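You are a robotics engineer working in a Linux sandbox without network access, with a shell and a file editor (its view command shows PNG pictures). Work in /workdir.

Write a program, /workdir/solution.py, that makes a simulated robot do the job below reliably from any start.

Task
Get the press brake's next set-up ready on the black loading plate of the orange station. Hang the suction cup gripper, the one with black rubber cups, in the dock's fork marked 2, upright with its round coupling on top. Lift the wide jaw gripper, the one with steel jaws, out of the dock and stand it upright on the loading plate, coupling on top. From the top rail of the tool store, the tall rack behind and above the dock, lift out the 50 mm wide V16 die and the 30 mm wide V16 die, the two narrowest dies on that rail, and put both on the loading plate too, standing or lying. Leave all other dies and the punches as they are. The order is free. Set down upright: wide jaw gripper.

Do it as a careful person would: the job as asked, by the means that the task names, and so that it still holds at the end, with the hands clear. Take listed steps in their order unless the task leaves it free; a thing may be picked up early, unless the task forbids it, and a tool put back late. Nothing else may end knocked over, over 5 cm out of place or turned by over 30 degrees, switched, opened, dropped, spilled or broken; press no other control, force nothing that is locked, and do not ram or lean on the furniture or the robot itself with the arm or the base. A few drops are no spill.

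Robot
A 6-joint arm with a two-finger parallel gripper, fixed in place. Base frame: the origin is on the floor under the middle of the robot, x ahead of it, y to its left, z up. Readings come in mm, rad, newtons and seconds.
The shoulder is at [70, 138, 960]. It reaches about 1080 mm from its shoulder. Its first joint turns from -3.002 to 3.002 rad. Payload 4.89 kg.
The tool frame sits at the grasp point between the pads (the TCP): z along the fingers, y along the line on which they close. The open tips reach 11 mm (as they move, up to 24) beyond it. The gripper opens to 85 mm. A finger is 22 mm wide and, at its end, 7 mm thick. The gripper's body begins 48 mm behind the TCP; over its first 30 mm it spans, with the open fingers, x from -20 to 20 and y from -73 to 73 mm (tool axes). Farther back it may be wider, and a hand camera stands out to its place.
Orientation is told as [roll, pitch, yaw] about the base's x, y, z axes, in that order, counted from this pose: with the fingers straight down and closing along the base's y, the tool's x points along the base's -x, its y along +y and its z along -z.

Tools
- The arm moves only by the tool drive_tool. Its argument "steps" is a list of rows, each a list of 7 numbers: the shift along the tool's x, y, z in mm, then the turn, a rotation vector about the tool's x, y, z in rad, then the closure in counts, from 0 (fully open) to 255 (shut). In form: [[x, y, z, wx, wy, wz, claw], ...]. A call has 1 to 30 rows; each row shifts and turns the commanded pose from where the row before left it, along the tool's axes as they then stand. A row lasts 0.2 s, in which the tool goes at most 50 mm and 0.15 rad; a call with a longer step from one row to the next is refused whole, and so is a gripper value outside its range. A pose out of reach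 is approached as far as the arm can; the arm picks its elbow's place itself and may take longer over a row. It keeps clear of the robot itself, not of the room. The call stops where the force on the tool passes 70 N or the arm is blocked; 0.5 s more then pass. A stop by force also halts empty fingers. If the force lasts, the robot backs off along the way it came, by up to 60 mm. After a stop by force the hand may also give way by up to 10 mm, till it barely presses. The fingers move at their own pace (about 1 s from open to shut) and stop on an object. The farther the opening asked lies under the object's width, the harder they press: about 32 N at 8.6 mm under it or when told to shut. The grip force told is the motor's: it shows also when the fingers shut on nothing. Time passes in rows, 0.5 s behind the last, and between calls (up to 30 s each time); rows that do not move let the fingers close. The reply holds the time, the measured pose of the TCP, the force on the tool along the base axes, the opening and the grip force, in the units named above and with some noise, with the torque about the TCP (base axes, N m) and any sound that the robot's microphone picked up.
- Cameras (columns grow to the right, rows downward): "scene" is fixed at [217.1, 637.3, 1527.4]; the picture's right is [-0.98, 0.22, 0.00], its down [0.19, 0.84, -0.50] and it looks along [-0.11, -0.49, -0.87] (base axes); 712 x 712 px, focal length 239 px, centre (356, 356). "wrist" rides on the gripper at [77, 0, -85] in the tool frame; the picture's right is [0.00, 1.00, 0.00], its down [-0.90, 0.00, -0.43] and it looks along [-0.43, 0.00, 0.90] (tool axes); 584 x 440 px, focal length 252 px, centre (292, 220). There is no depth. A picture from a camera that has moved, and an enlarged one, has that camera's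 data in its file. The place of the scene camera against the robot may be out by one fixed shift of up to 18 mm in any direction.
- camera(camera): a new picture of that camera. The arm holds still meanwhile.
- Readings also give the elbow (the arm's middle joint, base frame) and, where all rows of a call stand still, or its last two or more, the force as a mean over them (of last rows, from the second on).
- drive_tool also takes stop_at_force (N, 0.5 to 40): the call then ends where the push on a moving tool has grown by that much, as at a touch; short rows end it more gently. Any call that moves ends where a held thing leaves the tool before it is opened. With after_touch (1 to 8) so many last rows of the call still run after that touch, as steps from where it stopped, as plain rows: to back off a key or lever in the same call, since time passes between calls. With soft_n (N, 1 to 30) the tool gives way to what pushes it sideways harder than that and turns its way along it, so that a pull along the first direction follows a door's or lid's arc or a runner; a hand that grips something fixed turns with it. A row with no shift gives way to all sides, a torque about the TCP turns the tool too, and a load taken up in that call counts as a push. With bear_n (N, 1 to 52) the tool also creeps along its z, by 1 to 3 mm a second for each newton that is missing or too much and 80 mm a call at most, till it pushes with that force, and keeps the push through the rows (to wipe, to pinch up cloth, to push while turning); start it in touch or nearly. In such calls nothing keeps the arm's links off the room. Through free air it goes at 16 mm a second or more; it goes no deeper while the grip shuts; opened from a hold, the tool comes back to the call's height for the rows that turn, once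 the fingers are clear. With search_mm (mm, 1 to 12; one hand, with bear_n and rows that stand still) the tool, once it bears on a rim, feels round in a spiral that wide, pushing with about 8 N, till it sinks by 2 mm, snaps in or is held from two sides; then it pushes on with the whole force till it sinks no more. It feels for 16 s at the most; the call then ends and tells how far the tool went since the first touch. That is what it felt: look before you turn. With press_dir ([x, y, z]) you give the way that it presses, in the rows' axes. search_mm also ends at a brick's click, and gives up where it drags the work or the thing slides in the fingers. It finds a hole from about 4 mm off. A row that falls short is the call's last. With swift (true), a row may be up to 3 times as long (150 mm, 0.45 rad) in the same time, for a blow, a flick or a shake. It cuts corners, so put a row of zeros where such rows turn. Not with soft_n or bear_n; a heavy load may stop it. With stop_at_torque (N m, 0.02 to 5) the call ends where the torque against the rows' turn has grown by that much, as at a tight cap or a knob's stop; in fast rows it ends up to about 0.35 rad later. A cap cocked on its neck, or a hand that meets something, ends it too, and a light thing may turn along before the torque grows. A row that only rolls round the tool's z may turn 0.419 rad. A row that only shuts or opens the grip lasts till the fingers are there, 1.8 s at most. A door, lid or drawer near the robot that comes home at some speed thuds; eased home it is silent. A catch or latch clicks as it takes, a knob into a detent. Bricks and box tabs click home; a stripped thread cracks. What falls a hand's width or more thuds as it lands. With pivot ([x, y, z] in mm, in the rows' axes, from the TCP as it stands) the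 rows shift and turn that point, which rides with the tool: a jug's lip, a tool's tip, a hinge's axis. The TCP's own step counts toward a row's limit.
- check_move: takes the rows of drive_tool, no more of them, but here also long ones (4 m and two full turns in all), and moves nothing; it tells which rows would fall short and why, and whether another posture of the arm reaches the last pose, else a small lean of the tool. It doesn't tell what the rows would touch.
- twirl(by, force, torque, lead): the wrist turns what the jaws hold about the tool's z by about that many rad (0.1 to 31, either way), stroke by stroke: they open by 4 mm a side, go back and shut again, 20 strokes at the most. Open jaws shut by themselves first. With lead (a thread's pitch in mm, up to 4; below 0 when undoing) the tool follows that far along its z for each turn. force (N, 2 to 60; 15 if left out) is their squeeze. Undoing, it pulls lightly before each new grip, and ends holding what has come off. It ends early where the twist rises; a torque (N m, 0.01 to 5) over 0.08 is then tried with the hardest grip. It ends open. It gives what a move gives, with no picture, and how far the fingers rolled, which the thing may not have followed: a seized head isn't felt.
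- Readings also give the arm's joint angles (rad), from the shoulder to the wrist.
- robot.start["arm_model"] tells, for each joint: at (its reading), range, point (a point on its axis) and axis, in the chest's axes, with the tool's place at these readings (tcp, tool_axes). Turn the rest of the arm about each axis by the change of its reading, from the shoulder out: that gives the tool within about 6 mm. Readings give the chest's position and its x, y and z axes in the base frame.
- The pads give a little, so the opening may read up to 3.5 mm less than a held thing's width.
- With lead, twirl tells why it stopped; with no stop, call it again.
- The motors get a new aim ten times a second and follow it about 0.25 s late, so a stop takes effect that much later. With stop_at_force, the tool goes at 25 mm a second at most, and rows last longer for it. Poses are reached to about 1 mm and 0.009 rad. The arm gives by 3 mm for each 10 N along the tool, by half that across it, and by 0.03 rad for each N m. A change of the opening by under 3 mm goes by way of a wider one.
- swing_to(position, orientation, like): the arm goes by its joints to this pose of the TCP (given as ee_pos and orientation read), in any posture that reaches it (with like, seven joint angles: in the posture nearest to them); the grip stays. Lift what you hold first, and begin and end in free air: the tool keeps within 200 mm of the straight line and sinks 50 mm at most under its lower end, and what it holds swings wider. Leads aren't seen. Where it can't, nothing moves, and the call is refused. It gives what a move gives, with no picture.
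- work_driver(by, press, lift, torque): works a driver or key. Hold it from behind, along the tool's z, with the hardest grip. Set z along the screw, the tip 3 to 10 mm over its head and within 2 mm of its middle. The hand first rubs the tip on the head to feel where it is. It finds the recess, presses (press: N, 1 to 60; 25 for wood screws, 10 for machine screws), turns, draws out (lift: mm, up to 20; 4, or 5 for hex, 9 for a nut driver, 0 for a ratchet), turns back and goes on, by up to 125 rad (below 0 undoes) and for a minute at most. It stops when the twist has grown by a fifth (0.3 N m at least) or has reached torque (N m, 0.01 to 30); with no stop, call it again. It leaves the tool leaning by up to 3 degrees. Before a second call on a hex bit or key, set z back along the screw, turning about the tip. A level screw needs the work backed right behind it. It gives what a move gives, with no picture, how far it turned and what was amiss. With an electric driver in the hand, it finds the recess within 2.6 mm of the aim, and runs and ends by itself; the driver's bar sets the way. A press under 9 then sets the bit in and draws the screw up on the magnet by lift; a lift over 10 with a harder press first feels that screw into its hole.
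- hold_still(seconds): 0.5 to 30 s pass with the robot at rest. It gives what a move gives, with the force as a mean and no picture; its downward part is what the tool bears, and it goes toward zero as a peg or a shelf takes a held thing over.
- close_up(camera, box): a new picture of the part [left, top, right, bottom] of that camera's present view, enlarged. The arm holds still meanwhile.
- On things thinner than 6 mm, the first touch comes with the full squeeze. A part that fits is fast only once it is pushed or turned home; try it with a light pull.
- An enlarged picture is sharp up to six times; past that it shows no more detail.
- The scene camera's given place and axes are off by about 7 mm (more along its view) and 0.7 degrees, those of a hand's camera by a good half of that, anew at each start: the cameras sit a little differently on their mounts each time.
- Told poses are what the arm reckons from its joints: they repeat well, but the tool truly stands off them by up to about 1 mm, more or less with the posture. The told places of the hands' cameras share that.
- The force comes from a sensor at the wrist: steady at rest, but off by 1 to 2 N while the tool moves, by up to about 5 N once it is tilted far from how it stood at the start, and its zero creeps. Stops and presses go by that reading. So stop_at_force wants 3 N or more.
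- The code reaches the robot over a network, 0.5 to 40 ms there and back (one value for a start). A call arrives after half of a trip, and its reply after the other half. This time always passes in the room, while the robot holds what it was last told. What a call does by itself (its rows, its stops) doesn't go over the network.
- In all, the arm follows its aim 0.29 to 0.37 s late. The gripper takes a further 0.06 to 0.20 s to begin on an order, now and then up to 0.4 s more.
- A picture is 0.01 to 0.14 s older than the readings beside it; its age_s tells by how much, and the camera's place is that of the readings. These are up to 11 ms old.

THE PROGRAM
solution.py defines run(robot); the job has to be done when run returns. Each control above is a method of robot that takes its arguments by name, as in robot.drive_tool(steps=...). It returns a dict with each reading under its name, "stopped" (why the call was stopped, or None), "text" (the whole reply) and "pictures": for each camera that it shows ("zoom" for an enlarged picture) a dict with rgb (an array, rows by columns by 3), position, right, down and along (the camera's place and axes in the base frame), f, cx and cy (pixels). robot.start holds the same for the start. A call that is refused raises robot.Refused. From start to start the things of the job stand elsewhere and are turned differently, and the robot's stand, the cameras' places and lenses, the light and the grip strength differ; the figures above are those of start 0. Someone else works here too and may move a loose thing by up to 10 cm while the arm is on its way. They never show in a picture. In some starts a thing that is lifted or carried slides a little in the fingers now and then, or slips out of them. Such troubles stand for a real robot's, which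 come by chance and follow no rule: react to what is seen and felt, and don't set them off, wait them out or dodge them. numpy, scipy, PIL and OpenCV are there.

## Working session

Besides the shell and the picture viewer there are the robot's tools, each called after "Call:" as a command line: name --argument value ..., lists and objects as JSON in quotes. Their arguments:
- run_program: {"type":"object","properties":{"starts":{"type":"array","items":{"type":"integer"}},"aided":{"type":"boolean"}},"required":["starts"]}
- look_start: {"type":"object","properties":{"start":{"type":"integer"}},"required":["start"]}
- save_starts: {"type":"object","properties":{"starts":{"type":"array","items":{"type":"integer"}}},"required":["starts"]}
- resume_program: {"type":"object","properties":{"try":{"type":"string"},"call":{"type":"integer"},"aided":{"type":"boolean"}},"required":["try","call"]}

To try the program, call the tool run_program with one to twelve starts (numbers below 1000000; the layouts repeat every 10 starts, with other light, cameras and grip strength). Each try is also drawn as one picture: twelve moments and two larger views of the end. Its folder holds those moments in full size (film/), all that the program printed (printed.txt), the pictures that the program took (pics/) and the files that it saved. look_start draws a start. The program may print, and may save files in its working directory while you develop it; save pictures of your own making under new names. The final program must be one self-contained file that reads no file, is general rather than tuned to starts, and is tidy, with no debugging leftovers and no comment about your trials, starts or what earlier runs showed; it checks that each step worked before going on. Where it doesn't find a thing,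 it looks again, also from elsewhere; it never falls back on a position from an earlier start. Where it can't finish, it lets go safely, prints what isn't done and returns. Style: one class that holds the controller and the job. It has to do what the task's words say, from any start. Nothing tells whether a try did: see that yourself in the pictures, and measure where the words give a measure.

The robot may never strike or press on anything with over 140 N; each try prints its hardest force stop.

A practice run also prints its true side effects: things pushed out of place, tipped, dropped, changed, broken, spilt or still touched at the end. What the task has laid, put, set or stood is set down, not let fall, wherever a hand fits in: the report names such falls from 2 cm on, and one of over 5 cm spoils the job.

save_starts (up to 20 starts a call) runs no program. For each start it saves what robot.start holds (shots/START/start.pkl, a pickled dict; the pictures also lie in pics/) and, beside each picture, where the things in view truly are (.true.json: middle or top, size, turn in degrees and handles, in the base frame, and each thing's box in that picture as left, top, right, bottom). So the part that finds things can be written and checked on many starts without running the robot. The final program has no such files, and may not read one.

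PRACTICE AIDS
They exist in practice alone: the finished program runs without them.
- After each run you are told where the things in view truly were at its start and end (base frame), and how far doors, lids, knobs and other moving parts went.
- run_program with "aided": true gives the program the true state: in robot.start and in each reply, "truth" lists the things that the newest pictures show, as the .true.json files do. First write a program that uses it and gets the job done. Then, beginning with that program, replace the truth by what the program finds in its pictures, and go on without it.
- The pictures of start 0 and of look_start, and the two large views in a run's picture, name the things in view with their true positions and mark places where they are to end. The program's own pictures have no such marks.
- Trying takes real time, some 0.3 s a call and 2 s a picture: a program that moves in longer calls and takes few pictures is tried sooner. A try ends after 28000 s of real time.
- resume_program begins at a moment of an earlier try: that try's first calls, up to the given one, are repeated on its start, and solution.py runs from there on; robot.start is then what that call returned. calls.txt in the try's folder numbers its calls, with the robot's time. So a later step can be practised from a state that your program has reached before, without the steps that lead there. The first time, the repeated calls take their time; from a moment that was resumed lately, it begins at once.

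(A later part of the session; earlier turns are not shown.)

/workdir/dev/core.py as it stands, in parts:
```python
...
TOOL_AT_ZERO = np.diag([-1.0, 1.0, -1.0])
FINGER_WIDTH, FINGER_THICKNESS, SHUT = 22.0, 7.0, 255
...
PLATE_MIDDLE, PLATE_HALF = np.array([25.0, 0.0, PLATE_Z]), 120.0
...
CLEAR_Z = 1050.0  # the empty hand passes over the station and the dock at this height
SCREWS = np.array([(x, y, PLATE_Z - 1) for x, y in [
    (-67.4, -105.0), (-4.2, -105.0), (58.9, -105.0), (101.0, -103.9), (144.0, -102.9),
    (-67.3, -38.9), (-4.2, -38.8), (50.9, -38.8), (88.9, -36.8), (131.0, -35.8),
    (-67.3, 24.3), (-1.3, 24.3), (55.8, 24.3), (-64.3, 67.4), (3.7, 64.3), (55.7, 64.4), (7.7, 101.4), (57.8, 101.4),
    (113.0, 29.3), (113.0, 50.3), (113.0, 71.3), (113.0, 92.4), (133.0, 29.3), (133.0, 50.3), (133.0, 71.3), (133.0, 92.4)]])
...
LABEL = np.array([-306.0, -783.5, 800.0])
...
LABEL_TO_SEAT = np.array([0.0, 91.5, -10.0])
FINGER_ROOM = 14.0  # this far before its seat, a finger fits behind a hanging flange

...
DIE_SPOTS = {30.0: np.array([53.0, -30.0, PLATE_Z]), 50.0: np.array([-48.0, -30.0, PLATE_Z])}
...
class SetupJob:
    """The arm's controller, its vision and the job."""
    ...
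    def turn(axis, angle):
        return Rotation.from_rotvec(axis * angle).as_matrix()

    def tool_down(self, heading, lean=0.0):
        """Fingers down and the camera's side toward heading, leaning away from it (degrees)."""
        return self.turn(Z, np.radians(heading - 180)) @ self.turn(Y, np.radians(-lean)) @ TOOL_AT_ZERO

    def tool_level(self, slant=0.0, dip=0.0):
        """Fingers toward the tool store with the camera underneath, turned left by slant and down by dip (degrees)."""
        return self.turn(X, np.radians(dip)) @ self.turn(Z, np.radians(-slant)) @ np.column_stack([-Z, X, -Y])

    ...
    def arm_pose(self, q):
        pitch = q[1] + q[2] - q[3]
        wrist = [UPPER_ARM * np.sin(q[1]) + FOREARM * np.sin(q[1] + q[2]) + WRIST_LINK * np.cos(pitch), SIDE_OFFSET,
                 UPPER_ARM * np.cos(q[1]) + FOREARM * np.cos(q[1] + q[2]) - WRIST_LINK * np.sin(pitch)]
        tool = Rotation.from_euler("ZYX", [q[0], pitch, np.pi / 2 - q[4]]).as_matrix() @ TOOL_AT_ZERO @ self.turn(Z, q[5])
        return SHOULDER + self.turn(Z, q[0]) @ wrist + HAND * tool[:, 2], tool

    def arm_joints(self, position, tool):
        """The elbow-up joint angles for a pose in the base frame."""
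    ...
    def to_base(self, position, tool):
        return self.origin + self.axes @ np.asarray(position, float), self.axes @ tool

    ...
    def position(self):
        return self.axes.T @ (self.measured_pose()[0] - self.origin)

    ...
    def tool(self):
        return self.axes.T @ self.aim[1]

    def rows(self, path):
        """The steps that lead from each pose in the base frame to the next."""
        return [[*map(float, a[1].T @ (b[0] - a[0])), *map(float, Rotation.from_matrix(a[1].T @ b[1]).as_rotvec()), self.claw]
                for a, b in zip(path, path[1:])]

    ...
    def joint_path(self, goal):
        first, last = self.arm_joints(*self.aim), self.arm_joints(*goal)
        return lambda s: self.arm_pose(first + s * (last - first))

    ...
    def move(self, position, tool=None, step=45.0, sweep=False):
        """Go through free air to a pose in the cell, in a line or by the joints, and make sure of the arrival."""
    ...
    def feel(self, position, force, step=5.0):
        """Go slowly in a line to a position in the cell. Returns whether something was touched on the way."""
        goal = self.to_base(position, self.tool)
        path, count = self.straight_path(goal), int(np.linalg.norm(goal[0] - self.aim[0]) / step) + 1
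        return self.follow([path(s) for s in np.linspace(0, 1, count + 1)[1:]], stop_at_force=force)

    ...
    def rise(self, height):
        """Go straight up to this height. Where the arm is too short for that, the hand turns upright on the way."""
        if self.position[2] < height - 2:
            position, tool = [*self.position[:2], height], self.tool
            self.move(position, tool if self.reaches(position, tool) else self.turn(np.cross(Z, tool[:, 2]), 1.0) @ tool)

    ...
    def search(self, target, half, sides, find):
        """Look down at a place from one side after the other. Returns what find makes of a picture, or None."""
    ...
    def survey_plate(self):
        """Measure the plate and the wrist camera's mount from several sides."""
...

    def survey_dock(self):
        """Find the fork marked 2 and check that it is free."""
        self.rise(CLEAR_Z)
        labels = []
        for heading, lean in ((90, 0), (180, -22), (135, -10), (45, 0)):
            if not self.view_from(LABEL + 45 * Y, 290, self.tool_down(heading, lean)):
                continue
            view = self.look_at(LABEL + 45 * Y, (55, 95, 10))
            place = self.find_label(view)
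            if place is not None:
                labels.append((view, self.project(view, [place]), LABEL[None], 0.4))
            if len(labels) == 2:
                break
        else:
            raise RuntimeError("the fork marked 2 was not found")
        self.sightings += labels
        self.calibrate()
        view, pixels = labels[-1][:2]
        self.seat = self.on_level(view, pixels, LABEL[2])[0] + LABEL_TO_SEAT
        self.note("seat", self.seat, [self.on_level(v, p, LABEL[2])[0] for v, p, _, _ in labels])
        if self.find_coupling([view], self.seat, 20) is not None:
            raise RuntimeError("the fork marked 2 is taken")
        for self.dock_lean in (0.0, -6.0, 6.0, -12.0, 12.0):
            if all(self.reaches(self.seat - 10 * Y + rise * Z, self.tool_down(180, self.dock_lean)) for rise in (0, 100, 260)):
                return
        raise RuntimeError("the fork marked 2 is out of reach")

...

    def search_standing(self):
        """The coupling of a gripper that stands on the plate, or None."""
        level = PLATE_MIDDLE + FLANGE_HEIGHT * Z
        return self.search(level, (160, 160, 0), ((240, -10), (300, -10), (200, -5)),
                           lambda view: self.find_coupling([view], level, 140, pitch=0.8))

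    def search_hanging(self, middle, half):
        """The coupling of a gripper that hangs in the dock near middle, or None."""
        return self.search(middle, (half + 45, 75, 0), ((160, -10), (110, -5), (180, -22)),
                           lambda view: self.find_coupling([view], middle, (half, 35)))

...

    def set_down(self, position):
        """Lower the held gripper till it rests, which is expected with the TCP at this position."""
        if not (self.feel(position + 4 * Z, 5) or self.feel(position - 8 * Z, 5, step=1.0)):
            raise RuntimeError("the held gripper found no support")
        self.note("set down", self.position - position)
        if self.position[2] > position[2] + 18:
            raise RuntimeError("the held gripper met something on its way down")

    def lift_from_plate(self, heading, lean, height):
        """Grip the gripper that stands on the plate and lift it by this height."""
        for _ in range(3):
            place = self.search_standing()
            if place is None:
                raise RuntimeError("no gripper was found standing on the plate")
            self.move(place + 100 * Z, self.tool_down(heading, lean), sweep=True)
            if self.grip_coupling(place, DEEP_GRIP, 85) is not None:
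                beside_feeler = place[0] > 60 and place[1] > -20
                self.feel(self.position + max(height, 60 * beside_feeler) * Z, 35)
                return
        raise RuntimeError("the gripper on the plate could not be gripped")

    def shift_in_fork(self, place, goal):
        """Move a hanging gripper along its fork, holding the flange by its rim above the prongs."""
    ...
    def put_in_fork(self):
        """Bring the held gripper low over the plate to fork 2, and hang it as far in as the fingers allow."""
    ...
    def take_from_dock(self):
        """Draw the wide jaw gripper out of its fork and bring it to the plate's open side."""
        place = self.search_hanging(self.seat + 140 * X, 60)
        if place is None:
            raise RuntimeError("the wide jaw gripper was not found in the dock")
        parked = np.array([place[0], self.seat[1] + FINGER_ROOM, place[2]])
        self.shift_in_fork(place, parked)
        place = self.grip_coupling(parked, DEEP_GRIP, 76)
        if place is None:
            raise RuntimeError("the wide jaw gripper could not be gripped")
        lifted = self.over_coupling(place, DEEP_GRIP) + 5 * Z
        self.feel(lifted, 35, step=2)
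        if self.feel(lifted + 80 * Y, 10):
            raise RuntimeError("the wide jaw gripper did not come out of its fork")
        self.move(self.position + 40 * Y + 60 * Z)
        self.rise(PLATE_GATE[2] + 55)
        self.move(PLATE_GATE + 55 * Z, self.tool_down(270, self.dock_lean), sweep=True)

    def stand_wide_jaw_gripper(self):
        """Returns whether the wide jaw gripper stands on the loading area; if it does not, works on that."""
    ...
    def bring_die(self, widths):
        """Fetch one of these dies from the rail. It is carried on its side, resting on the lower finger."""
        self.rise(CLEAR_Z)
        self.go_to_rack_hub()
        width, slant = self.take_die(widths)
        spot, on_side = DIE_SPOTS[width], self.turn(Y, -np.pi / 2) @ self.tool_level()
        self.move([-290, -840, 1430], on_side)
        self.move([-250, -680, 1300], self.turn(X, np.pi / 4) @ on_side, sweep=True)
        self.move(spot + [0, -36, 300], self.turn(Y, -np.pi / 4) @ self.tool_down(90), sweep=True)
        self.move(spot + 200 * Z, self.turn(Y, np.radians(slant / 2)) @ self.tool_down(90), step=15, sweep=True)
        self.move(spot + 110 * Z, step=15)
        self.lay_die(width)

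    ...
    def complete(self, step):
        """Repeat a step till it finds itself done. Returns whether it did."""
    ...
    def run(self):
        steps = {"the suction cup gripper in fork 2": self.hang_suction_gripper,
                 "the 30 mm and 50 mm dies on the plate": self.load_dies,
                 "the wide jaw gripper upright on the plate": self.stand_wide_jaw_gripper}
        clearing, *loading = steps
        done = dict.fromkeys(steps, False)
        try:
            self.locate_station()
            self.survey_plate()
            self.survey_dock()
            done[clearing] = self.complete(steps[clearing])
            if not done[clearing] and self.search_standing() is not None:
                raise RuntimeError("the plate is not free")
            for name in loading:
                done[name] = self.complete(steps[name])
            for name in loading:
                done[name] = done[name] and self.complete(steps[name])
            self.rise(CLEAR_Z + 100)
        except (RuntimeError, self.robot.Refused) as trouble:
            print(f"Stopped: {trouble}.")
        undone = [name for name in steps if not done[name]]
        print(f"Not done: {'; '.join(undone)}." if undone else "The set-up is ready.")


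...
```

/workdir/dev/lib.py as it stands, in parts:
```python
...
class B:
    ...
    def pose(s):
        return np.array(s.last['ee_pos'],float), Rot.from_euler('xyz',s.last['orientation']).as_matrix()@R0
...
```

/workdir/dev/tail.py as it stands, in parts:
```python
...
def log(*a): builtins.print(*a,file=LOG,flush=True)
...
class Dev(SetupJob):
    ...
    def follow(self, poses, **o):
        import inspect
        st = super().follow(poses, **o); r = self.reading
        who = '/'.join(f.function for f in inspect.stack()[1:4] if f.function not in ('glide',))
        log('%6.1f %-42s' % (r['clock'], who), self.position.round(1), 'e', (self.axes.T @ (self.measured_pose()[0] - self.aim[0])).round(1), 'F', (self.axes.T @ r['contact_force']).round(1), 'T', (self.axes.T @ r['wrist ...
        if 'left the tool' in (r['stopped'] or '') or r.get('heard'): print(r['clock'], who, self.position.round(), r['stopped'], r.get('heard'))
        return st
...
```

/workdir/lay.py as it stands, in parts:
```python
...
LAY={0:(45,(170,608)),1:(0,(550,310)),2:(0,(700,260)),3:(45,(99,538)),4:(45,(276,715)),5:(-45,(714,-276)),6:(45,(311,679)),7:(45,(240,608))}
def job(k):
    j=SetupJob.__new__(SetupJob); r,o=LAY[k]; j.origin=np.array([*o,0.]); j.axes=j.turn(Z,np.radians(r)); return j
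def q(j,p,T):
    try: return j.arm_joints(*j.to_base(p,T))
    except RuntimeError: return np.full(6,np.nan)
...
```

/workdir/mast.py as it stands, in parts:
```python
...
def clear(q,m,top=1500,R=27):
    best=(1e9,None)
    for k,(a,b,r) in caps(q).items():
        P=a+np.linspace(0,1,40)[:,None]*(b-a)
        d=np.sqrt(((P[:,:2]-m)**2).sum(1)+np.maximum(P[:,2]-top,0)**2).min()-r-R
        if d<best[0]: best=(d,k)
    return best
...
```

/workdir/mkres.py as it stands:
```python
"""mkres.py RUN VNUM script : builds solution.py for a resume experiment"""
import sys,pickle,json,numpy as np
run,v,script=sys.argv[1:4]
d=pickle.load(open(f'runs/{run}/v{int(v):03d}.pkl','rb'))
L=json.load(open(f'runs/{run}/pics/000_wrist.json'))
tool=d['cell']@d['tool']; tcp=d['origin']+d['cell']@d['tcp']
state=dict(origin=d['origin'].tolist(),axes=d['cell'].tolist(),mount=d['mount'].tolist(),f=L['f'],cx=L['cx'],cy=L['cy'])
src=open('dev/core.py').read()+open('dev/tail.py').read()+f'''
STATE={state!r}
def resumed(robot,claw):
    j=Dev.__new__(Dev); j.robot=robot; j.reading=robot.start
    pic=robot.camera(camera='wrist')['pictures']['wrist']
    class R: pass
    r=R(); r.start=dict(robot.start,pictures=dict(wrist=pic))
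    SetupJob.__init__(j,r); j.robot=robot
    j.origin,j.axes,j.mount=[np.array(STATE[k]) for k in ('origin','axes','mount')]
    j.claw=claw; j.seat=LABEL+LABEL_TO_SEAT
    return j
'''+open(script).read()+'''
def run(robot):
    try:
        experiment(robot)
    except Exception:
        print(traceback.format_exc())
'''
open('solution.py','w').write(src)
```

```bash
cd /workdir; for s in 56 59; do echo == $s; grep -n -B8 -A28 "rest/recover" runs/041_start$s/log.txt | cut -c1-170 | head -48; done
```

```text
== 56
38-  61.2 rest/set_opening/grip_coupling             [  47.6   57.8 1021.4] e [ 0.2  0.2 -0.6] F [ 0.1 -0.1  0.2] T [ 0.01 -0.   -0.01] w 85.2 0.0  
39-  62.9 move/grip_coupling                         [ 47.2  58.1 982.1] e [-0.2  0.5  0.1] F [ 0.1 -0.1  0.5] T [0.02 0.02 0.02] w 85.2 0.1  
40-  pic 12 wrist 568
41-    coupling 0.84 [ 47.9  57.6 922. ]
42-  64.7 move/grip_coupling                         [ 47.4  57.9 957. ] e [-0.5  0.3  0. ] F [-0.1  0.   0.7] T [ 0.01 -0.02  0.01] w 85.2 0.1  
43-  67.2 feel/grip_coupling/lift_from_plate         [ 47.2  57.7 916.5] e [-0.7  0.1  0.2] F [ 0.4 -0.4  0.5] T [0.04 0.05 0.01] w 85.2 0.1  
44-  68.8 rest/set_opening/grip                      [ 48.   57.3 916.7] e [ 0.1 -0.3  0.4] F [ 0.4 -0.1  0.3] T [-0.11 -0.11 -0.01] w 67.6 34.7  
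45-  70.8 feel/lift_from_plate/hang_suction_gripper  [ 48.1  58.  940.7] e [ 0.1  0.6 -1. ] F [-0.2  0.1 -8.6] T [-0.01 -0.05 -0.02] w 67.6 34.8  
46:  74.7 rest/recover/complete                      [  11.2 -107.7  940.6] e [0.3 1.4 0.4] F [-0.4 -0.4  0.1] T [ 0.06 -0.08  0.  ] w 0.0 25.8  
47-  78.8 feel/recover/complete                      [  11.8 -106.8 1020.5] e [ 0.6  0.9 -0.1] F [-0.4  0.  -0.2] T [-0.   -0.07 -0.02] w 0.0 26.0  
48-  80.5 move/rise                                  [  12.6 -106.3 1050.1] e [0.8 0.5 0.1] F [-0.2 -0.2  0.1] T [ 0.04 -0.04 -0.01] w 0.0 26.2  
49-  83.0 rest/set_opening/recover                   [  12.5 -106.2 1050. ] e [0.7 0.6 0. ] F [-0.1  0.3 -0.4] T [-0.04 -0.04 -0.01] w 85.2 0.1  
50-  88.3 move/view_from                             [-322.8 -685.9  980.1] e [ 0.6  1.6 -3.3] F [-0.3  0.1  1.3] T [-0.01 -0.08  0.01] w 85.2 0.0  
51-  89.7 rest/move/view_from                        [-322.8 -685.8  980.1] e [ 0.7  1.6 -3.3] F [-0.3  0.8  1.1] T [-0.11 -0.09  0.02] w 85.2 0.0  
52-  91.3 move/view_from                             [-322.8 -688.   983.1] e [ 0.7 -0.5 -0.3] F [-0.4  0.2  0.8] T [-0.02 -0.09  0.  ] w 85.2 0.1  
53-  pic 13 wrist 832
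54-    coupling 0.27 [-306.22 -679.33  790.  ]
55-  94.3 move/view_from                             [-318.  -661.7  981.5] e [ 0.2 -0.9  0.4] F [-0.4 -0.4  0.6] T [ 0.04 -0.08  0.  ] w 85.2 0.0  
56-  pic 14 wrist 758
57-    coupling 0.23 [-301.72 -696.33  790.  ]
58-  97.8 move/view_from                             [-283.7 -694.5  982.5] e [ 0.2 -0.8 -0.5] F [-2.1  0.2  2.2] T [-0.03 -0.41  0.01] w 85.2 0.1  
59-  pic 15 wrist 1096
60-    coupling 0.19 [-316.22 -714.33  790.  ]
61-  99.8 move/rise                                  [-283.7 -695.1 1050. ] e [ 0.1 -0.6  0. ] F [-0.8  0.2  1.4] T [-0.02 -0.22 -0.01] w 85.2 0.1  
62- 105.3 move/view_from                             [  15.9  -17.4 1119.3] e [ 0.1 -1.6  3.9] F [-0.  -0.6  0.7] T [ 0.08 -0.03 -0.02] w 85.2 0.0  
63- 106.6 rest/move/view_from                        [  15.9  -17.7 1119.3] e [ 0.1 -1.8  3.9] F [-0.1 -0.5  0.9] T [ 0.09 -0.04 -0.02] w 85.2 0.2  
64- 108.3 move/view_from                             [  16.1  -15.6 1115.6] e [0.3 0.2 0.2] F [-0.1 -0.3  0.4] T [ 0.05 -0.04  0.  ] w 85.2 0.0  
65-  pic 16 wrist 302
66-    coupling 0.62 [ 37.8 -20.  922. ]
67- 110.5 move/lift_from_plate                       [  38.4  -19.5 1021.8] e [ 0.6  0.5 -0.2] F [-0.4 -0.1  0.4] T [ 0.01 -0.07  0.02] w 85.2 0.1  
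68- 111.8 rest/set_opening/grip_coupling             [  38.4  -19.5 1021.9] e [ 0.6  0.5 -0.1] F [-0.2 -0.2  0.4] T [ 0.03 -0.04  0.01] w 85.2 0.1  
69- 113.5 move/grip_coupling                         [ 38.  -19.2 981.9] e [ 0.2  0.8 -0.1] F [-0.1  0.4  0.5] T [-0.06 -0.04  0.02] w 85.2 0.0  
70-  pic 17 wrist 568
71-    coupling 0.84 [ 37.3 -20.5 922. ]
72- 115.2 move/grip_coupling                         [ 38.2 -19.2 957.6] e [0.9 1.3 0.6] F [ 0.3 -0.   1. ] T [0.   0.03 0.01] w 85.2 0.1  
73- 117.7 feel/grip_coupling/lift_from_plate         [ 37.5 -19.1 916.5] e [0.2 1.4 0.2] F [-0.2  0.4  0.5] T [-0.04 -0.04  0.02] w 85.2 0.1  
74- 119.6 rest/set_opening/grip                      [ 38.2 -19.5 916.8] e [0.9 1.  0.5] F [-0.1  0.1  1.2] T [ 0.09  0.18 -0.01] w 66.8 35.2  
== 59
43-  62.3 rest/set_opening/grip_coupling             [ -24.5   -8.6 1021.1] e [ 0.1 -0.6 -0.9] F [-0.1  0.6  0.2] T [-0.08 -0.01  0.  ] w 85.1 0.0  
44-  64.0 move/grip_coupling                         [-24.7  -8.6 980.7] e [-0.1 -0.6 -1.3] F [-0.1  0.2  0.2] T [-0.04 -0.01  0.  ] w 85.1 0.0  
45-  pic 14 wrist 576
46-    coupling 0.9 [-23.6  -7.5 922. ]
47-  65.6 move/grip_coupling                         [-23.7  -8.3 956. ] e [-0.1 -0.8 -1. ] F [0.  0.1 0.1] T [-0.01  0.    0.  ] w 85.1 0.1  
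48-  68.0 feel/grip_coupling/lift_from_plate         [-23.3  -8.2 915.4] e [ 0.3 -0.7 -0.9] F [-0.1  0.1 -0.3] T [0. 0. 0.] w 85.1 0.1  
49-  69.8 rest/set_opening/grip                      [-23.2  -8.4 915.9] e [ 0.4 -0.9 -0.4] F [ 2.3 -1.1 -0.2] T [ 0.01 -0.03  0.  ] w 67.3 41.3  
50-  71.5 feel/lift_from_plate/hang_suction_gripper  [-23.2  -8.8 940.1] e [-0.  -0.4 -0.8] F [-0.1  0.1 -8.8] T [-0.03  0.   -0.02] w 67.3 40.5  
51:  75.3 rest/recover/complete                      [   6.7 -130.2  939.7] e [-0.1  0.2 -0.1] F [0.3 0.3 0. ] T [-0.04  0.06 -0.01] w 0.0 33.2  
52-  79.1 feel/recover/complete                      [   6.4 -130.3 1019.6] e [-0.3 -0.1 -0.1] F [ 0.1 -0.1 -0.4] T [ 0.03  0.03 -0.01] w 0.0 33.6  
53-  80.7 move/rise                                  [   6.3 -130.2 1049.9] e [-0.1  0.1 -0.1] F [-0.1  0.1 -0.7] T [-0.01 -0.01 -0.03] w 0.0 33.8  
54-  83.1 rest/set_opening/recover                   [   6.3 -130.2 1049.9] e [-0.1  0.1 -0.1] F [ 0.   0.3 -0.3] T [-0.04  0.01 -0.03] w 85.1 0.0  
55-  88.4 move/view_from                             [-324.4 -684.9  982.4] e [-1.3  1.7 -0.7] F [ 0.6  0.1 -1. ] T [ 0.    0.14 -0.04] w 85.1 0.1  
56-  89.6 rest/move/view_from                        [-324.2 -684.8  982.4] e [-1.1  1.7 -0.7] F [ 0.8 -0.2 -0.7] T [ 0.03  0.16 -0.04] w 85.1 0.0  
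57-  91.2 move/view_from                             [-323.5 -686.3  982.5] e [-0.4  0.2 -0.6] F [ 0.8 -0.1 -0.8] T [ 0.01  0.16 -0.02] w 85.1 0.0  
58-  pic 15 wrist 826
59-    coupling 0.28 [-304.72 -679.01  790.  ]
60-  94.1 move/view_from                             [-318.  -661.   979.7] e [-0.2 -0.7 -1.1] F [-0.3 -0.3 -0.2] T [ 0.06 -0.04 -0.02] w 85.1 0.1  
61-  pic 16 wrist 769
62-    coupling 0.2 [-301.72 -694.01  790.  ]
63-  97.6 move/view_from                             [-283.5 -692.8  981.2] e [ 0.2 -0.1 -1.4] F [ 1.3 -0.1 -1.9] T [ 0.01  0.3  -0.06] w 85.1 0.0  
64-  pic 17 wrist 1085
65-    coupling 0.2 [-314.72 -714.01  790.  ]
66-  99.4 move/rise                                  [-283.7 -693.4 1049.3] e [-0.2 -0.6 -0.7] F [ 0.6 -0.6 -2.1] T [ 0.09  0.22 -0.1 ] w 85.1 0.1  
67- 105.3 move/view_from                             [  17.4  -16.9 1116.3] e [ 1.7 -1.4  1.2] F [-0.3 -0.1 -0.1] T [ 0.01 -0.01  0.  ] w 85.1 0.0  
68- 106.5 rest/move/view_from                        [  17.3  -17.1 1116.4] e [ 1.6 -1.6  1.3] F [ 0.1 -0.4 -0.6] T [ 0.04  0.04 -0.01] w 85.1 0.0  
69- 108.1 move/view_from                             [  15.5  -15.6 1114.9] e [-0.2 -0.2 -0.2] F [ 0.1  0.4 -0.1] T [-0.04  0.05  0.  ] w 85.1 0.2  
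70-  pic 18 wrist 302
71-    coupling 0.82 [ 18.6 -70.4 922. ]
72- 110.2 move/lift_from_plate                       [  18.2  -70.5 1021.8] e [-0.4 -0.1 -0.2] F [ 0.1  0.2 -0.4] T [-0.01  0.01  0.01] w 85.1 0.1  
73- 111.4 rest/set_opening/grip_coupling             [  18.2  -70.5 1021.7] e [-0.4 -0.1 -0.3] F [-0.1  0.6  0. ] T [-0.08  0.01  0.01] w 85.1 0.0  
74- 113.0 move/grip_coupling                         [ 18.2 -70.1 981.7] e [-0.4  0.3 -0.3] F [ 0.1 -0.2 -0.1] T [0.03 0.03 0.01] w 85.1 0.0  
75-  pic 19 wrist 580
76-    coupling 0.87 [ 18.1 -71.9 922. ]
77- 114.7 move/grip_coupling                         [ 17.8 -72.1 956.6] e [-0.3 -0.2 -0.4] F [-0.1 -0.1 -0.2] T [ 0.04 -0.01  0.  ] w 85.1 0.2  
78- 117.1 feel/grip_coupling/lift_from_plate         [ 17.9 -71.9 915.8] e [-0.2 -0.  -0.5] F [0.1 0.2 0. ] T [-0.04  0.02 -0.01] w 85.1 0.0  
79- 118.9 rest/set_opening/grip                      [ 18.2 -72.3 916.3] e [ 0.1 -0.4  0. ] F [ 2.4 -1.3  2.1] T [ 0.02  0.04 -0.01] w 66.3 40.3  
```

```bash
cd /workdir; grep -n " 289\.\| 294\." runs/041_start53/calls.txt; cat > t.py <<'E'
from lay import *
for k in LAY:
    j=job(k); print('layout',k)
    on_side=j.turn(Y,-np.pi/2)@j.tool_level()
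    for w,spot in DIE_SPOTS.items():
        P=[([-290,-840,1430],on_side),([-250,-680,1300],j.turn(X,np.pi/4)@on_side),(spot+[0,-36,300],j.turn(Y,-np.pi/4)@j.tool_down(90)),(spot+200*Z,j.tool_down(90))]
        if w==50 : print('  ',*[q(j,*p) for p in P])
        else: print('  ',q(j,*P[2]),q(j,*P[3]))
E
python3 t.py; cat > dev/x1.py <<'E'
def experiment(robot):
    j=resumed(robot,255)
    spot=DIE_SPOTS[50.]
    path=j.joint_path(j.to_base(spot + [0, -36, 300], j.turn(Y, -np.pi / 4) @ j.tool_down(90)))
    print(robot.check_move(steps=j.rows([j.aim]+[path(s) for s in np.linspace(0,1,25)[1:]]))['text'])
    try: j.move(spot + [0, -36, 300], j.turn(Y, -np.pi / 4) @ j.tool_down(90), sweep=True)
    except RuntimeError as e: print(e)
    print(j.reading['text'])
E
python3 mkres.py 041_start53 22 dev/x1.py
```

```text
160:160 289.1 s drive_tool
161:161 294.5 s drive_tool
layout 0
   [1.14 0.1  1.95 2.8  1.82 1.83] [1.1  0.38 1.48 1.86 1.57 1.88]
   [-0.48 -0.21  1.9   3.26  1.88  1.57] [-0.22 -0.47  1.87  2.1   1.96  1.99] [ 1.23 -0.09  2.14  2.78  1.88  1.9 ] [1.16 0.18 1.74 1.92 1.57 1.94]
layout 1
   [0.27 0.01 2.04 2.82 1.76 1.77] [0.25 0.3  1.6  1.89 1.57 1.83]
   [-1.36 -0.15  1.85  3.27  1.79  1.57] [-1.14 -0.44  1.86  2.16  1.87  1.89] [ 0.36 -0.2   2.23  2.78  1.82  1.83] [0.31 0.09 1.84 1.94 1.57 1.88]
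layout 2
   [0.11 0.28 1.74 2.8  1.65 1.65] [0.14 0.58 1.18 1.76 1.57 1.71]
   [-1.05  0.19  1.51  3.26  2.09  1.57] [-0.86 -0.07  1.57  2.15  2.05  2.12] [0.14 0.06 2.   2.84 1.67 1.67] [0.16 0.35 1.52 1.87 1.57 1.73]
layout 3
   [ 1.23 -0.09  2.13  2.78  1.88  1.9 ] [1.16 0.19 1.74 1.92 1.57 1.94]
   [-0.85 -0.37  2.01  3.21  1.5   1.57] [-0.64 -0.69  1.97  2.06  1.67  1.67] [ 1.37 -0.28  2.28  2.69  1.97  2.01] [ 1.24 -0.    1.95  1.94  1.57  2.02]
layout 4
   [1.05 0.39 1.57 2.73 1.76 1.76] [1.04 0.72 0.95 1.67 1.57 1.82]
   [-0.11  0.08  1.63  3.28  2.25  1.57] [ 0.11 -0.14  1.61  2.04  2.15  2.29] [1.11 0.2  1.83 2.79 1.8  1.8 ] [1.08 0.48 1.33 1.81 1.57 1.86]
layout 5
   [-0.66  0.32  1.68  2.78  1.66  1.66] [-0.64  0.63  1.1   1.73  1.57  1.71]
   [-1.79  0.21  1.48  3.26  2.13  1.57] [-1.61 -0.04  1.54  2.13  2.07  2.15] [-0.64  0.11  1.95  2.83  1.68  1.68] [-0.62  0.4   1.46  1.86  1.57  1.74]
layout 6
   [0.97 0.35 1.64 2.76 1.7  1.7 ] [0.97 0.66 1.05 1.71 1.57 1.76]
   [-0.18  0.15  1.55  3.27  2.18  1.57] [ 0.02 -0.09  1.58  2.1   2.11  2.2 ] [1.01 0.14 1.91 2.82 1.73 1.73] [1.   0.43 1.41 1.84 1.57 1.79]
layout 7
   [1.01 0.14 1.9  2.82 1.73 1.73] [1.   0.43 1.41 1.84 1.57 1.79]
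   [-0.39 -0.03  1.74  3.28  1.96  1.57] [-0.18 -0.29  1.76  2.15  1.99  2.03] [ 1.07 -0.07  2.12  2.82  1.77  1.77] [1.04 0.22 1.7  1.92 1.57 1.83]
```

Call:
resume_program --try "041_start53" --call 160

```text
start 53: the program ran to its end; ended at 294 s after 3 calls; force stops 0; side effects: top die is still touched; picture: runs/042_start53/film.png
truly, at the start (base frame, mm): suction cup gripper middle [132.0, 542.0, 867.0], turned -132.0 degrees; second gripper fork top [372.0, -168.0, 668.0], turned -135.0 degrees; wide jaw gripper middle [479.0, -62.0, 735.0], turned -135.0 degrees
truly, at the end (base frame, mm): suction cup gripper middle [373.0, -168.0, 735.0], turned 170.0 degrees; second gripper fork top [372.0, -168.0, 668.0], turned -135.0 degrees; wide jaw gripper middle [479.0, -62.0, 735.0], turned -135.0 degrees; black loading plate top [99.0, 537.0, 800.0], turned -135.0 degrees; vee-sixteen die middle [402.0, 291.0, 1177.0], turned -172.0 degrees; vee-sixteen die middle [151.0, 562.0, 814.0], turned -135.0 degrees
truly, parts that move: thickness feeler arm turns from 0 (shut) to 40 (open) degrees: -0 at the start, -0 to -0 on the way, -0 at the end; tool lift slides from 0 (shut) to 420 (open) mm: -0 at the start, -0 to -0 on the way, -0 at the end
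would fall short: row 15, 16, 17, 18, 19, 20, 21, 22, 23, 24 (row 15: the arm would meet the robot's body; short by 27.0 mm and 0.052 rad; no clear posture reaches the last pose from here; it does with the tool turned by [-0.192, 0.192, 0.0] rad about the base axes)
a move was stopped (out of reach)
clock: 294.5
ee_pos: [393.7, 285.4, 1184.7]
orientation: [0.768, 0.007, -1.429]
contact_force: [5.2, -2.2, -15.9]
wrist_torque: [0.14, 0.54, 0.25]
gripper_width: 50.0
grip_force: 43.3
joint angles: [0.552, -0.45, 0.0, 2.15, 2.426, 1.847, 1.878]
elbow: [-100.9, -90.9, 1343.0]
out of reach, approached as far as the arm can: row 24 (row 24: the arm would meet the robot's body; short by 23.0 mm and 0.035 rad)
joints allow a turn about the tool's z of: [1.047, -4.887]
chest position: [0.3, 0.2, 959.9]
chest axes: [[1.0, 0.0, -0.0002], [0.0, 1.0, -0.0002], [0.0002, 0.0002, 1.0]]
```

```bash
cd /workdir; cat > fam.py <<'E'
from lay import *
from mast import clear
M=np.array([-105,-174.])
def famjob(rot,jx,jy):
    j=SetupJob.__new__(SetupJob); j.axes=j.turn(Z,np.radians(rot)); j.origin=np.array([60,0,0.])-j.axes@[jx,jy,0]; return j
def worst(j,P):
    Q=[q(j,*p) for p in P]
    if np.isnan(Q).any(): return np.nan
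    return min(clear(a+s*(b-a),M)[0] for a,b in zip(Q,Q[1:]) for s in np.linspace(0,1,15))
if __name__=='__main__':
    print(clear([0.552,-0.45,2.15,2.426,1.847,1.878],M), clear([1.37,-0.28,2.28,2.69,1.97,2.01],M))
    j=job(5)
    print(clear(q(j,[-307,-677.5,796],j.tool_down(180)),M),[clear(q(j,[x,-1034,1419],j.tool_level(s)),M) for x,s in ((-340,11),(-395,25),(-475,43))])
    on_side=j.turn(Y,-np.pi/2)@j.tool_level(); tilt=j.turn(Y,-np.pi/4)@j.tool_down(90)
    for name,f in {'old30':lambda: [(DIE_SPOTS[30.]+[0,-36,300],tilt),(DIE_SPOTS[30.]+200*Z,j.tool_down(90))],
                   'old50':lambda: [(DIE_SPOTS[50.]+[0,-36,300],tilt),(DIE_SPOTS[50.]+200*Z,j.tool_down(90))],
                   'a50':lambda: [([130,-150,1100],tilt),(DIE_SPOTS[50.]+200*Z,j.tool_down(90))],
                   'b50':lambda: [([150,-420,1200],j.turn(Y,-np.pi/3)@j.tool_down(90)),([120,-80,1100],tilt),(DIE_SPOTS[50.]+200*Z,j.tool_down(90))],
                   'c50':lambda: [([160,-220,1100],tilt),(DIE_SPOTS[50.]+200*Z,j.tool_down(90))],
                   }.items():
        print(name)
        for rot in (45,0,-45):
            print('  ',rot,np.array([worst(famjob(rot,jx,jy),[([-250,-680,1300],j.turn(X,np.pi/4)@on_side)]+f()) for jx in (-350,-408,-490,-660) for jy in (-353,-260)]).round())
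E
python3 fam.py
```

```text
(np.float64(18.265766787136016), 'elbow') (np.float64(3.975476482165675), 'elbow')
(np.float64(41.92643178469032), 'fore') [(np.float64(30.30417051180129), 'fore'), (np.float64(32.052443960644084), 'elbow'), (np.float64(31.13361017027097), 'elbow')]
old30
   45 [ 24. -10.  54.  49.  90. 112. 139. 172.]
   0 [ 92.  46.  96.  86. 155. 158. 179. 181.]
   -45 [ 22.  -7.  31. -28.  20. -13. 125.  99.]
old50
   45 [-54. -78.  -1. -57.  55.  32. 139. 172.]
   0 [ 14.  45.  59.  64. 118.  98. 177. 181.]
   -45 [ 22.  10.  40. -21.  20. -13. 125.  99.]
a50
   45 [ 50.  34.  80.  91. 105. 133. 139. 172.]
   0 [ 91.  46.  96.  86. 157. 159. 179. 181.]
   -45 [ 22. -16.  23. -31.  20. -13. 125.  99.]
b50
   45 [ 63.  34. 108.  91. 125. 152. 139. 172.]
   0 [ 87.  46.  96.  86. 157. 159. 180. 181.]
   -45 [ 20. -32.  11. -43.  20. -13. 125.  99.]
c50
   45 [ 65.  34.  93.  91. 113. 141. 139. 172.]
   0 [ 89.  46.  96.  86. 157. 159. 180. 181.]
   -45 [ 22. -24.  18. -35.  20. -13. 125.  99.]
```

```bash
cd /workdir; python3 - <<'E'
s=open('dev/core.py').read()
s=s.replace('''        self.move(spot + [0, -36, 300], self.turn(Y, -np.pi / 4) @ self.tool_down(90), sweep=True)
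''','''        self.move([120, -110, 1100], self.turn(Y, -np.pi / 4) @ self.tool_down(90), sweep=True)
''')
a=s.index("    def set_down(self"); b=s.index("    def lift_from_plate(self")
s=s[:a]+'''    def set_down(self, position):
        """Lower the held gripper till it touches twice at one height, which is expected with the TCP at this position."""
        height = self.position[2] if self.feel(position + 4 * Z, 5) else np.inf
        for _ in range(4):
            if not self.feel(position - 8 * Z, 5, step=1.0):
                raise RuntimeError("the held gripper found no support")
            height, sunk = self.position[2], height - self.position[2]
            if sunk < 1.5:
                break
        self.note("set down", self.position - position)
        if height > position[2] + 18:
            raise RuntimeError("the held gripper met something on its way down")

'''+s[b:]
s=s.replace('''        place = self.search_hanging(self.seat + 140 * X, 60)
        if place is None:
            raise RuntimeError("the wide jaw gripper was not found in the dock")
''','''        for fork in (1, 3, 4):
            place = self.search_hanging(self.seat + (2 - fork) * FORK_PITCH * X, 50)
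            if place is not None:
                break
        else:
            raise RuntimeError("the wide jaw gripper was not found in the dock")
''')
s=s.replace('''FINGER_ROOM = 14.0  # this''','''FORK_PITCH = 151.0
FINGER_ROOM = 14.0  # this''')
s=s.replace('''            for name in loading:
                done[name] = done[name] and self.complete(steps[name])
''','''            done[clearing] = done[clearing] and self.search_hanging(self.seat, 15) is not None
            for name in loading:
                done[name] = done[name] and self.complete(steps[name])
''')
open('dev/core.py','w').write(s)
t=open('dev/tail.py').read()
t=t.replace('''        st = super().follow(poses, **o); r = self.reading
''','''        try: st = super().follow(poses, **o)
        except RuntimeError:
            log('SLIP', self.reading['clock'], self.position.round(), self.reading['stopped']); print('slip at', self.position.round()); raise
        r = self.reading
''')
open('dev/tail.py','w').write(t)
E
cat > sim.py <<'E'
from fam import *
import inspect
class Ref(Exception): pass
class Sim(SetupJob):
    def __init__(s,rot,x,y):
        s.axes=s.turn(Z,np.radians(rot)); s.origin=-s.axes@[x,y,0.]; s.mount=np.zeros(6); s.claw=0; s.trail=[]; s.sightings=[]; s.dock_lean=0.; s.seat=LABEL+LABEL_TO_SEAT
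        s.aim=(np.array([510.,103,1230]),TOOL_AT_ZERO); s.reading=dict(gripper_width=85,stopped=None)
        s.lens_position=np.array([77,0,-85.]); s.lens_axes=np.column_stack([[0,1,0],[-.9,0,-.43],[-.43,0,.9]])
        s.robot=type('R',(),dict(Refused=Ref)); s.low={}; s.rail=[[-431,-401],[-380.5,-330.5],[-327.5,-227.5]]; s.plans=[]; s.q5=[9,0]
    def measured_pose(s): return s.aim
    def margin(s,pose):
        try: q=s.arm_joints(*pose)
        except RuntimeError: return -99
        if np.linalg.norm(s.arm_pose(q)[0]-pose[0])>1: return -98
        s.lastq=q
        return clear(q,M)[0]
    def follow(s,poses,**o):
        who='/'.join([f.function for f in inspect.stack(0)[1:6] if f.function not in('glide','move','feel','rest')][:2])
        m=min(s.margin(p) for p in poses[::2]+poses[-1:]); s.low[who]=min(s.low.get(who,999),m); s.aim=poses[-1]
        s.q5=[min(s.q5[0],s.lastq[4]),max(s.q5[1],s.lastq[4])]
        return False
    def reaches(s,p,T):
        try: path=s.joint_path(s.to_base(p,T))
        except RuntimeError: return False
        return min(s.margin(path(t)) for t in np.linspace(0,1,7)[1:])>(41 if abs(T[2,2])>.8 else 31)
    def look_at(s,*a): return None
    def adopt_plate(s,*a): return True
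    def find_screws(s,*a): return None
    def match_screws(s,f): return (0,0,SCREWS,SCREWS)
    def project(s,*a): return None
    def calibrate(s): pass
    def find_label(s,v): return LABEL
    def on_level(s,*a): return [LABEL]
    def find_coupling(s,v,middle,half,*a,**k):
        who=[f.function for f in inspect.stack(0)[1:5]]
        if 'survey_dock' in who: return None
        if 'search_standing' in who: return s.stand
        return middle
    def grip(s,w): s.claw=SHUT; return True
    def set_down(s,p): s.move(p)
    def find_dies(s,v): return [np.array(d) for d in s.rail]
    def push_die(s,edge,gap,d):
        super().push_die(edge,gap,d); k=int(np.argmin([abs(r-edge) for l,r in s.rail])); s.rail[k]=[v-min(d,35) for v in s.rail[k]]
    def note(s,*w):
        if w[0]=='plan': s.plans.append((int(w[1]),round(w[2])))
    def lay_die(s,w):
        s.move([*s.position[:2],825]); s.move(s.position-50*s.tool[:,2]); s.rise(CLEAR_Z); s.rail=[d for d in s.rail if abs(d[1]-d[0]-w)>3]; s.left.remove(w)
    def go(s):
        s.survey_plate(); s.survey_dock(); s.search_hanging(s.seat,15)
        for s.stand in (np.array([-50,-80,922.]),np.array([120,90,922.]),np.array([-50,90,922.])):
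            s.lift_from_plate(240,s.dock_lean,25); s.shift_in_fork(s.put_in_fork(),s.seat); s.search_hanging(s.seat,15)
        s.left=[30.,50.]
        while s.left:
            s.search(PLATE_MIDDLE+30*Z,0,((270,5),(200,0)),lambda v:None); s.bring_die(list(s.left))
        s.stand=None; s.stand_wide_jaw_gripper(); s.search_hanging(s.seat,15); s.search_standing(); s.rise(CLEAR_Z+100)
for rot in (45,0,-45,90):
    for x in (-400,-450,-550,-650,-700,-750):
        for y in (-360,-310,-260):
            s=Sim(rot,x,y)
            try: s.go(); e=''
            except RuntimeError as t: e=str(t)
            print(rot,x,y,e,'lean',s.dock_lean,sorted(set(s.plans)),len(s.plans),np.round(s.q5,1),{k:round(v) for k,v in s.low.items() if v<36})
E
time python3 sim.py
```

```text
45 -400 -360  lean 0.0 [(30, 0), (50, 0)] 3 [0.7 2. ] {'put_in_fork/go': -99}
45 -400 -310  lean 0.0 [(30, 0), (50, 0)] 3 [0.9 2. ] {}
45 -400 -260  lean 0.0 [(30, 0), (50, 0)] 3 [1. 2.] {'lift_from_plate/go': 28, 'set_opening/grip_coupling': 28, 'grip_coupling/lift_from_plate': 30}
45 -450 -360  lean 0.0 [(30, 0), (50, 0)] 3 [0.9 1.9] {'put_in_fork/go': -99}
45 -450 -310  lean 0.0 [(30, 0), (50, 0)] 3 [1.  1.9] {}
45 -450 -260  lean 0.0 [(30, 0), (50, 0)] 3 [1.1 1.9] {}
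45 -550 -360  lean 0.0 [(30, 0), (50, 0)] 3 [1.2 2. ] {}
45 -550 -310  lean 0.0 [(30, 0), (50, 0)] 3 [1.2 2. ] {}
45 -550 -260  lean 0.0 [(30, 0), (50, 0)] 3 [1.2 1.9] {}
45 -650 -360 a pose is out of the arm's reach lean 0.0 [] 0 [1.2 1.9] {}
45 -650 -310  lean 0.0 [(30, 0), (50, 0)] 3 [1.2 2.1] {}
45 -650 -260  lean 0.0 [(30, 0), (50, 0)] 3 [1.2 2.1] {}
45 -700 -360 a pose is out of the arm's reach lean 0.0 [] 0 [1.2 1.9] {}
45 -700 -310 a pose is out of the arm's reach lean 0.0 [] 0 [1.2 1.9] {}
45 -700 -260 a pose is out of the arm's reach lean 0.0 [] 0 [1.2 1.9] {}
45 -750 -360 a pose is out of the arm's reach lean 0.0 [] 0 [1.2 1.8] {}
45 -750 -310 a pose is out of the arm's reach lean 0.0 [] 0 [1.2 1.9] {}
45 -750 -260 a pose is out of the arm's reach lean 0.0 [] 0 [1.2 1.9] {}
0 -400 -360  lean -12.0 [(30, 43), (50, 29)] 6 [1.2 2.3] {'rise/search': 7, 'view_from/search': 12, 'rise/put_in_fork': 8, 'shift_in_fork/go': 11, 'rise/shift_in_fork': 7, 'bring_die/go': -5}
0 -400 -310  lean -6.0 [(30, 43), (50, 0)] 4 [1.1 2.4] {'put_in_fork/go': 22, 'rise/put_in_fork': 19, 'shift_in_fork/go': 22, 'take_die/bring_die': 27, 'lift_die/take_die': 6, 'bring_die/go': 7}
0 -400 -260  lean 0.0 [(30, 43), (50, 0)] 4 [1.1 2.4] {'put_in_fork/go': 7, 'survey_rail/take_die': 30, 'push_die/push_die': 27, 'lift_die/take_die': 21, 'bring_die/go': 21}
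0 -450 -360  lean 0.0 [(30, 43), (50, 0)] 4 [1.2 2.5] {'push_die/push_die': 32, 'lift_die/take_die': 2, 'bring_die/go': 2}
0 -450 -310  lean 0.0 [(30, 0), (50, 0)] 3 [1.  2.1] {'take_die/bring_die': 31, 'lift_die/take_die': -8, 'bring_die/go': -7}
0 -450 -260  lean 0.0 [(30, 0), (50, 0)] 3 [1.1 2. ] {'lift_die/take_die': 8, 'bring_die/go': 9}
0 -550 -360  lean 0.0 [(30, 0), (50, 0)] 3 [1.2 1.9] {'lift_die/take_die': 23, 'bring_die/go': 25}
0 -550 -310  lean 0.0 [(30, 0), (50, 0)] 3 [1.2 1.9] {}
0 -550 -260  lean 0.0 [(30, 0), (50, 0)] 3 [1.2 1.9] {}
0 -650 -360  lean 0.0 [(30, 0), (50, 0)] 3 [1.2 2.1] {}
0 -650 -310  lean 0.0 [(30, 0), (50, 0)] 3 [1.2 2. ] {}
0 -650 -260  lean 0.0 [(30, 0), (50, 0)] 3 [1.2 2. ] {}
0 -700 -360 a pose is out of the arm's reach lean 0.0 [] 0 [1.2 1.9] {}
0 -700 -310  lean 0.0 [(30, 0), (50, 0)] 3 [1.2 2.2] {}
0 -700 -260  lean 0.0 [(30, 0), (50, 0)] 3 [1.2 2.1] {}
0 -750 -360 a pose is out of the arm's reach lean 0.0 [] 0 [1.2 1.9] {}
0 -750 -310 a pose is out of the arm's reach lean 0.0 [] 0 [1.2 1.9] {}
0 -750 -260 a pose is out of the arm's reach lean 0.0 [] 0 [1.2 1.9] {}
-45 -400 -360 the fork marked 2 was not found lean 0.0 [] 0 [1.2 1.8] {}
-45 -400 -310 the fork marked 2 was not found lean 0.0 [] 0 [1.3 1.8] {}
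-45 -400 -260 the fork marked 2 was not found lean 0.0 [] 0 [1.3 1.8] {}
-45 -450 -360 the fork marked 2 was not found lean 0.0 [] 0 [1.2 1.8] {}
-45 -450 -310 the fork marked 2 was not found lean 0.0 [] 0 [1.3 1.8] {}
-45 -450 -260 the fork marked 2 was not found lean 0.0 [] 0 [1.3 1.8] {}
-45 -550 -360 the fork marked 2 was not found lean 0.0 [] 0 [1.2 1.8] {}
-45 -550 -310 the fork marked 2 was not found lean 0.0 [] 0 [1.2 1.8] {}
-45 -550 -260 the fork marked 2 was not found lean 0.0 [] 0 [1.3 1.9] {}
-45 -650 -360 the fork marked 2 was not found lean 0.0 [] 0 [1.2 1.9] {}
-45 -650 -310 the fork marked 2 was not found lean 0.0 [] 0 [1.2 1.9] {}
-45 -650 -260 the fork marked 2 was not found lean 0.0 [] 0 [1.3 1.9] {}
-45 -700 -360 a pose is out of the arm's reach lean 0.0 [] 0 [1.2 1.9] {}
-45 -700 -310 a pose is out of the arm's reach lean -6.0 [] 0 [1.2 1.9] {}
-45 -700 -260 the fork marked 2 was not found lean 0.0 [] 0 [1.2 1.9] {}
-45 -750 -360 a pose is out of the arm's reach lean 0.0 [] 0 [1.2 1.9] {}
-45 -750 -310 a pose is out of the arm's reach lean 0.0 [] 0 [1.2 1.9] {}
-45 -750 -260 a pose is out of the arm's reach lean 0.0 [] 0 [1.2 1.9] {}
90 -400 -360 too few of the plate's screws were seen lean 0.0 [] 0 [1.2 1.6] {}
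90 -400 -310 the loading plate was not found from above lean 0.0 [] 0 [9 0] {}
90 -400 -260 the loading plate was not found from above lean 0.0 [] 0 [9 0] {}
90 -450 -360 no gripper was found standing on the plate lean 0.0 [] 0 [1.2 1.9] {}
90 -450 -310  lean 0.0 [(30, 0), (50, 0)] 3 [1.1 1.9] {'rise/search': 34, 'view_from/search': 36, 'lift_from_plate/go': 30, 'set_opening/grip_coupling': 30, 'grip_coupling/lift_from_plate': 30, 'put_in_fork/go': 22, 'bring_die/go': -13, 'stand_wide_jaw_gripper/go': 34, 'set_down/stand_wide_jaw_gripper': 34, 'set_opening/stand_wide_jaw_gripper': 34}
90 -450 -260  lean 0.0 [(30, 0), (50, 0)] 3 [1.2 1.9] {'lift_from_plate/go': 34, 'set_opening/grip_coupling': 34, 'grip_coupling/lift_from_plate': 34, 'put_in_fork/go': 35, 'bring_die/go': 15}
90 -550 -360  lean 0.0 [(30, 0), (50, 0)] 3 [1.2 2.1] {'rise/search': 35, 'lift_from_plate/go': 31, 'set_opening/grip_coupling': 31, 'grip_coupling/lift_from_plate': 31, 'put_in_fork/go': 15, 'bring_die/go': -24, 'stand_wide_jaw_gripper/go': 35, 'set_down/stand_wide_jaw_gripper': 35, 'set_opening/stand_wide_jaw_gripper': 35}
90 -550 -310  lean 0.0 [(30, 0), (50, 0)] 3 [1.2 2.1] {'lift_from_plate/go': 36, 'set_opening/grip_coupling': 36, 'grip_coupling/lift_from_plate': 36, 'bring_die/go': 6}
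90 -550 -260  lean 0.0 [(30, 0), (50, 0)] 3 [1.2 2. ] {}
90 -650 -360 a pose is out of the arm's reach lean 0.0 [] 0 [1.2 1.9] {}
90 -650 -310 a pose is out of the arm's reach lean 0.0 [] 0 [1.2 1.9] {}
90 -650 -260 a pose is out of the arm's reach lean 0.0 [] 0 [1.2 1.9] {}
90 -700 -360 no gripper was found standing on the plate lean 0.0 [] 0 [1.2 1.8] {}
90 -700 -310 a pose is out of the arm's reach lean 0.0 [] 0 [1.2 1.9] {}
90 -700 -260 a pose is out of the arm's reach lean 0.0 [] 0 [1.2 1.9] {}
90 -750 -360 too few of the plate's screws were seen lean 0.0 [] 0 [1.2 1.6] {}
90 -750 -310 too few of the plate's screws were seen lean 0.0 [] 0 [1.2 1.6] {}
90 -750 -260 no gripper was found standing on the plate lean 0.0 [] 0 [1.2 1.9] {}
real	0m28.802s
user	0m27.954s
sys	0m0.168s
```

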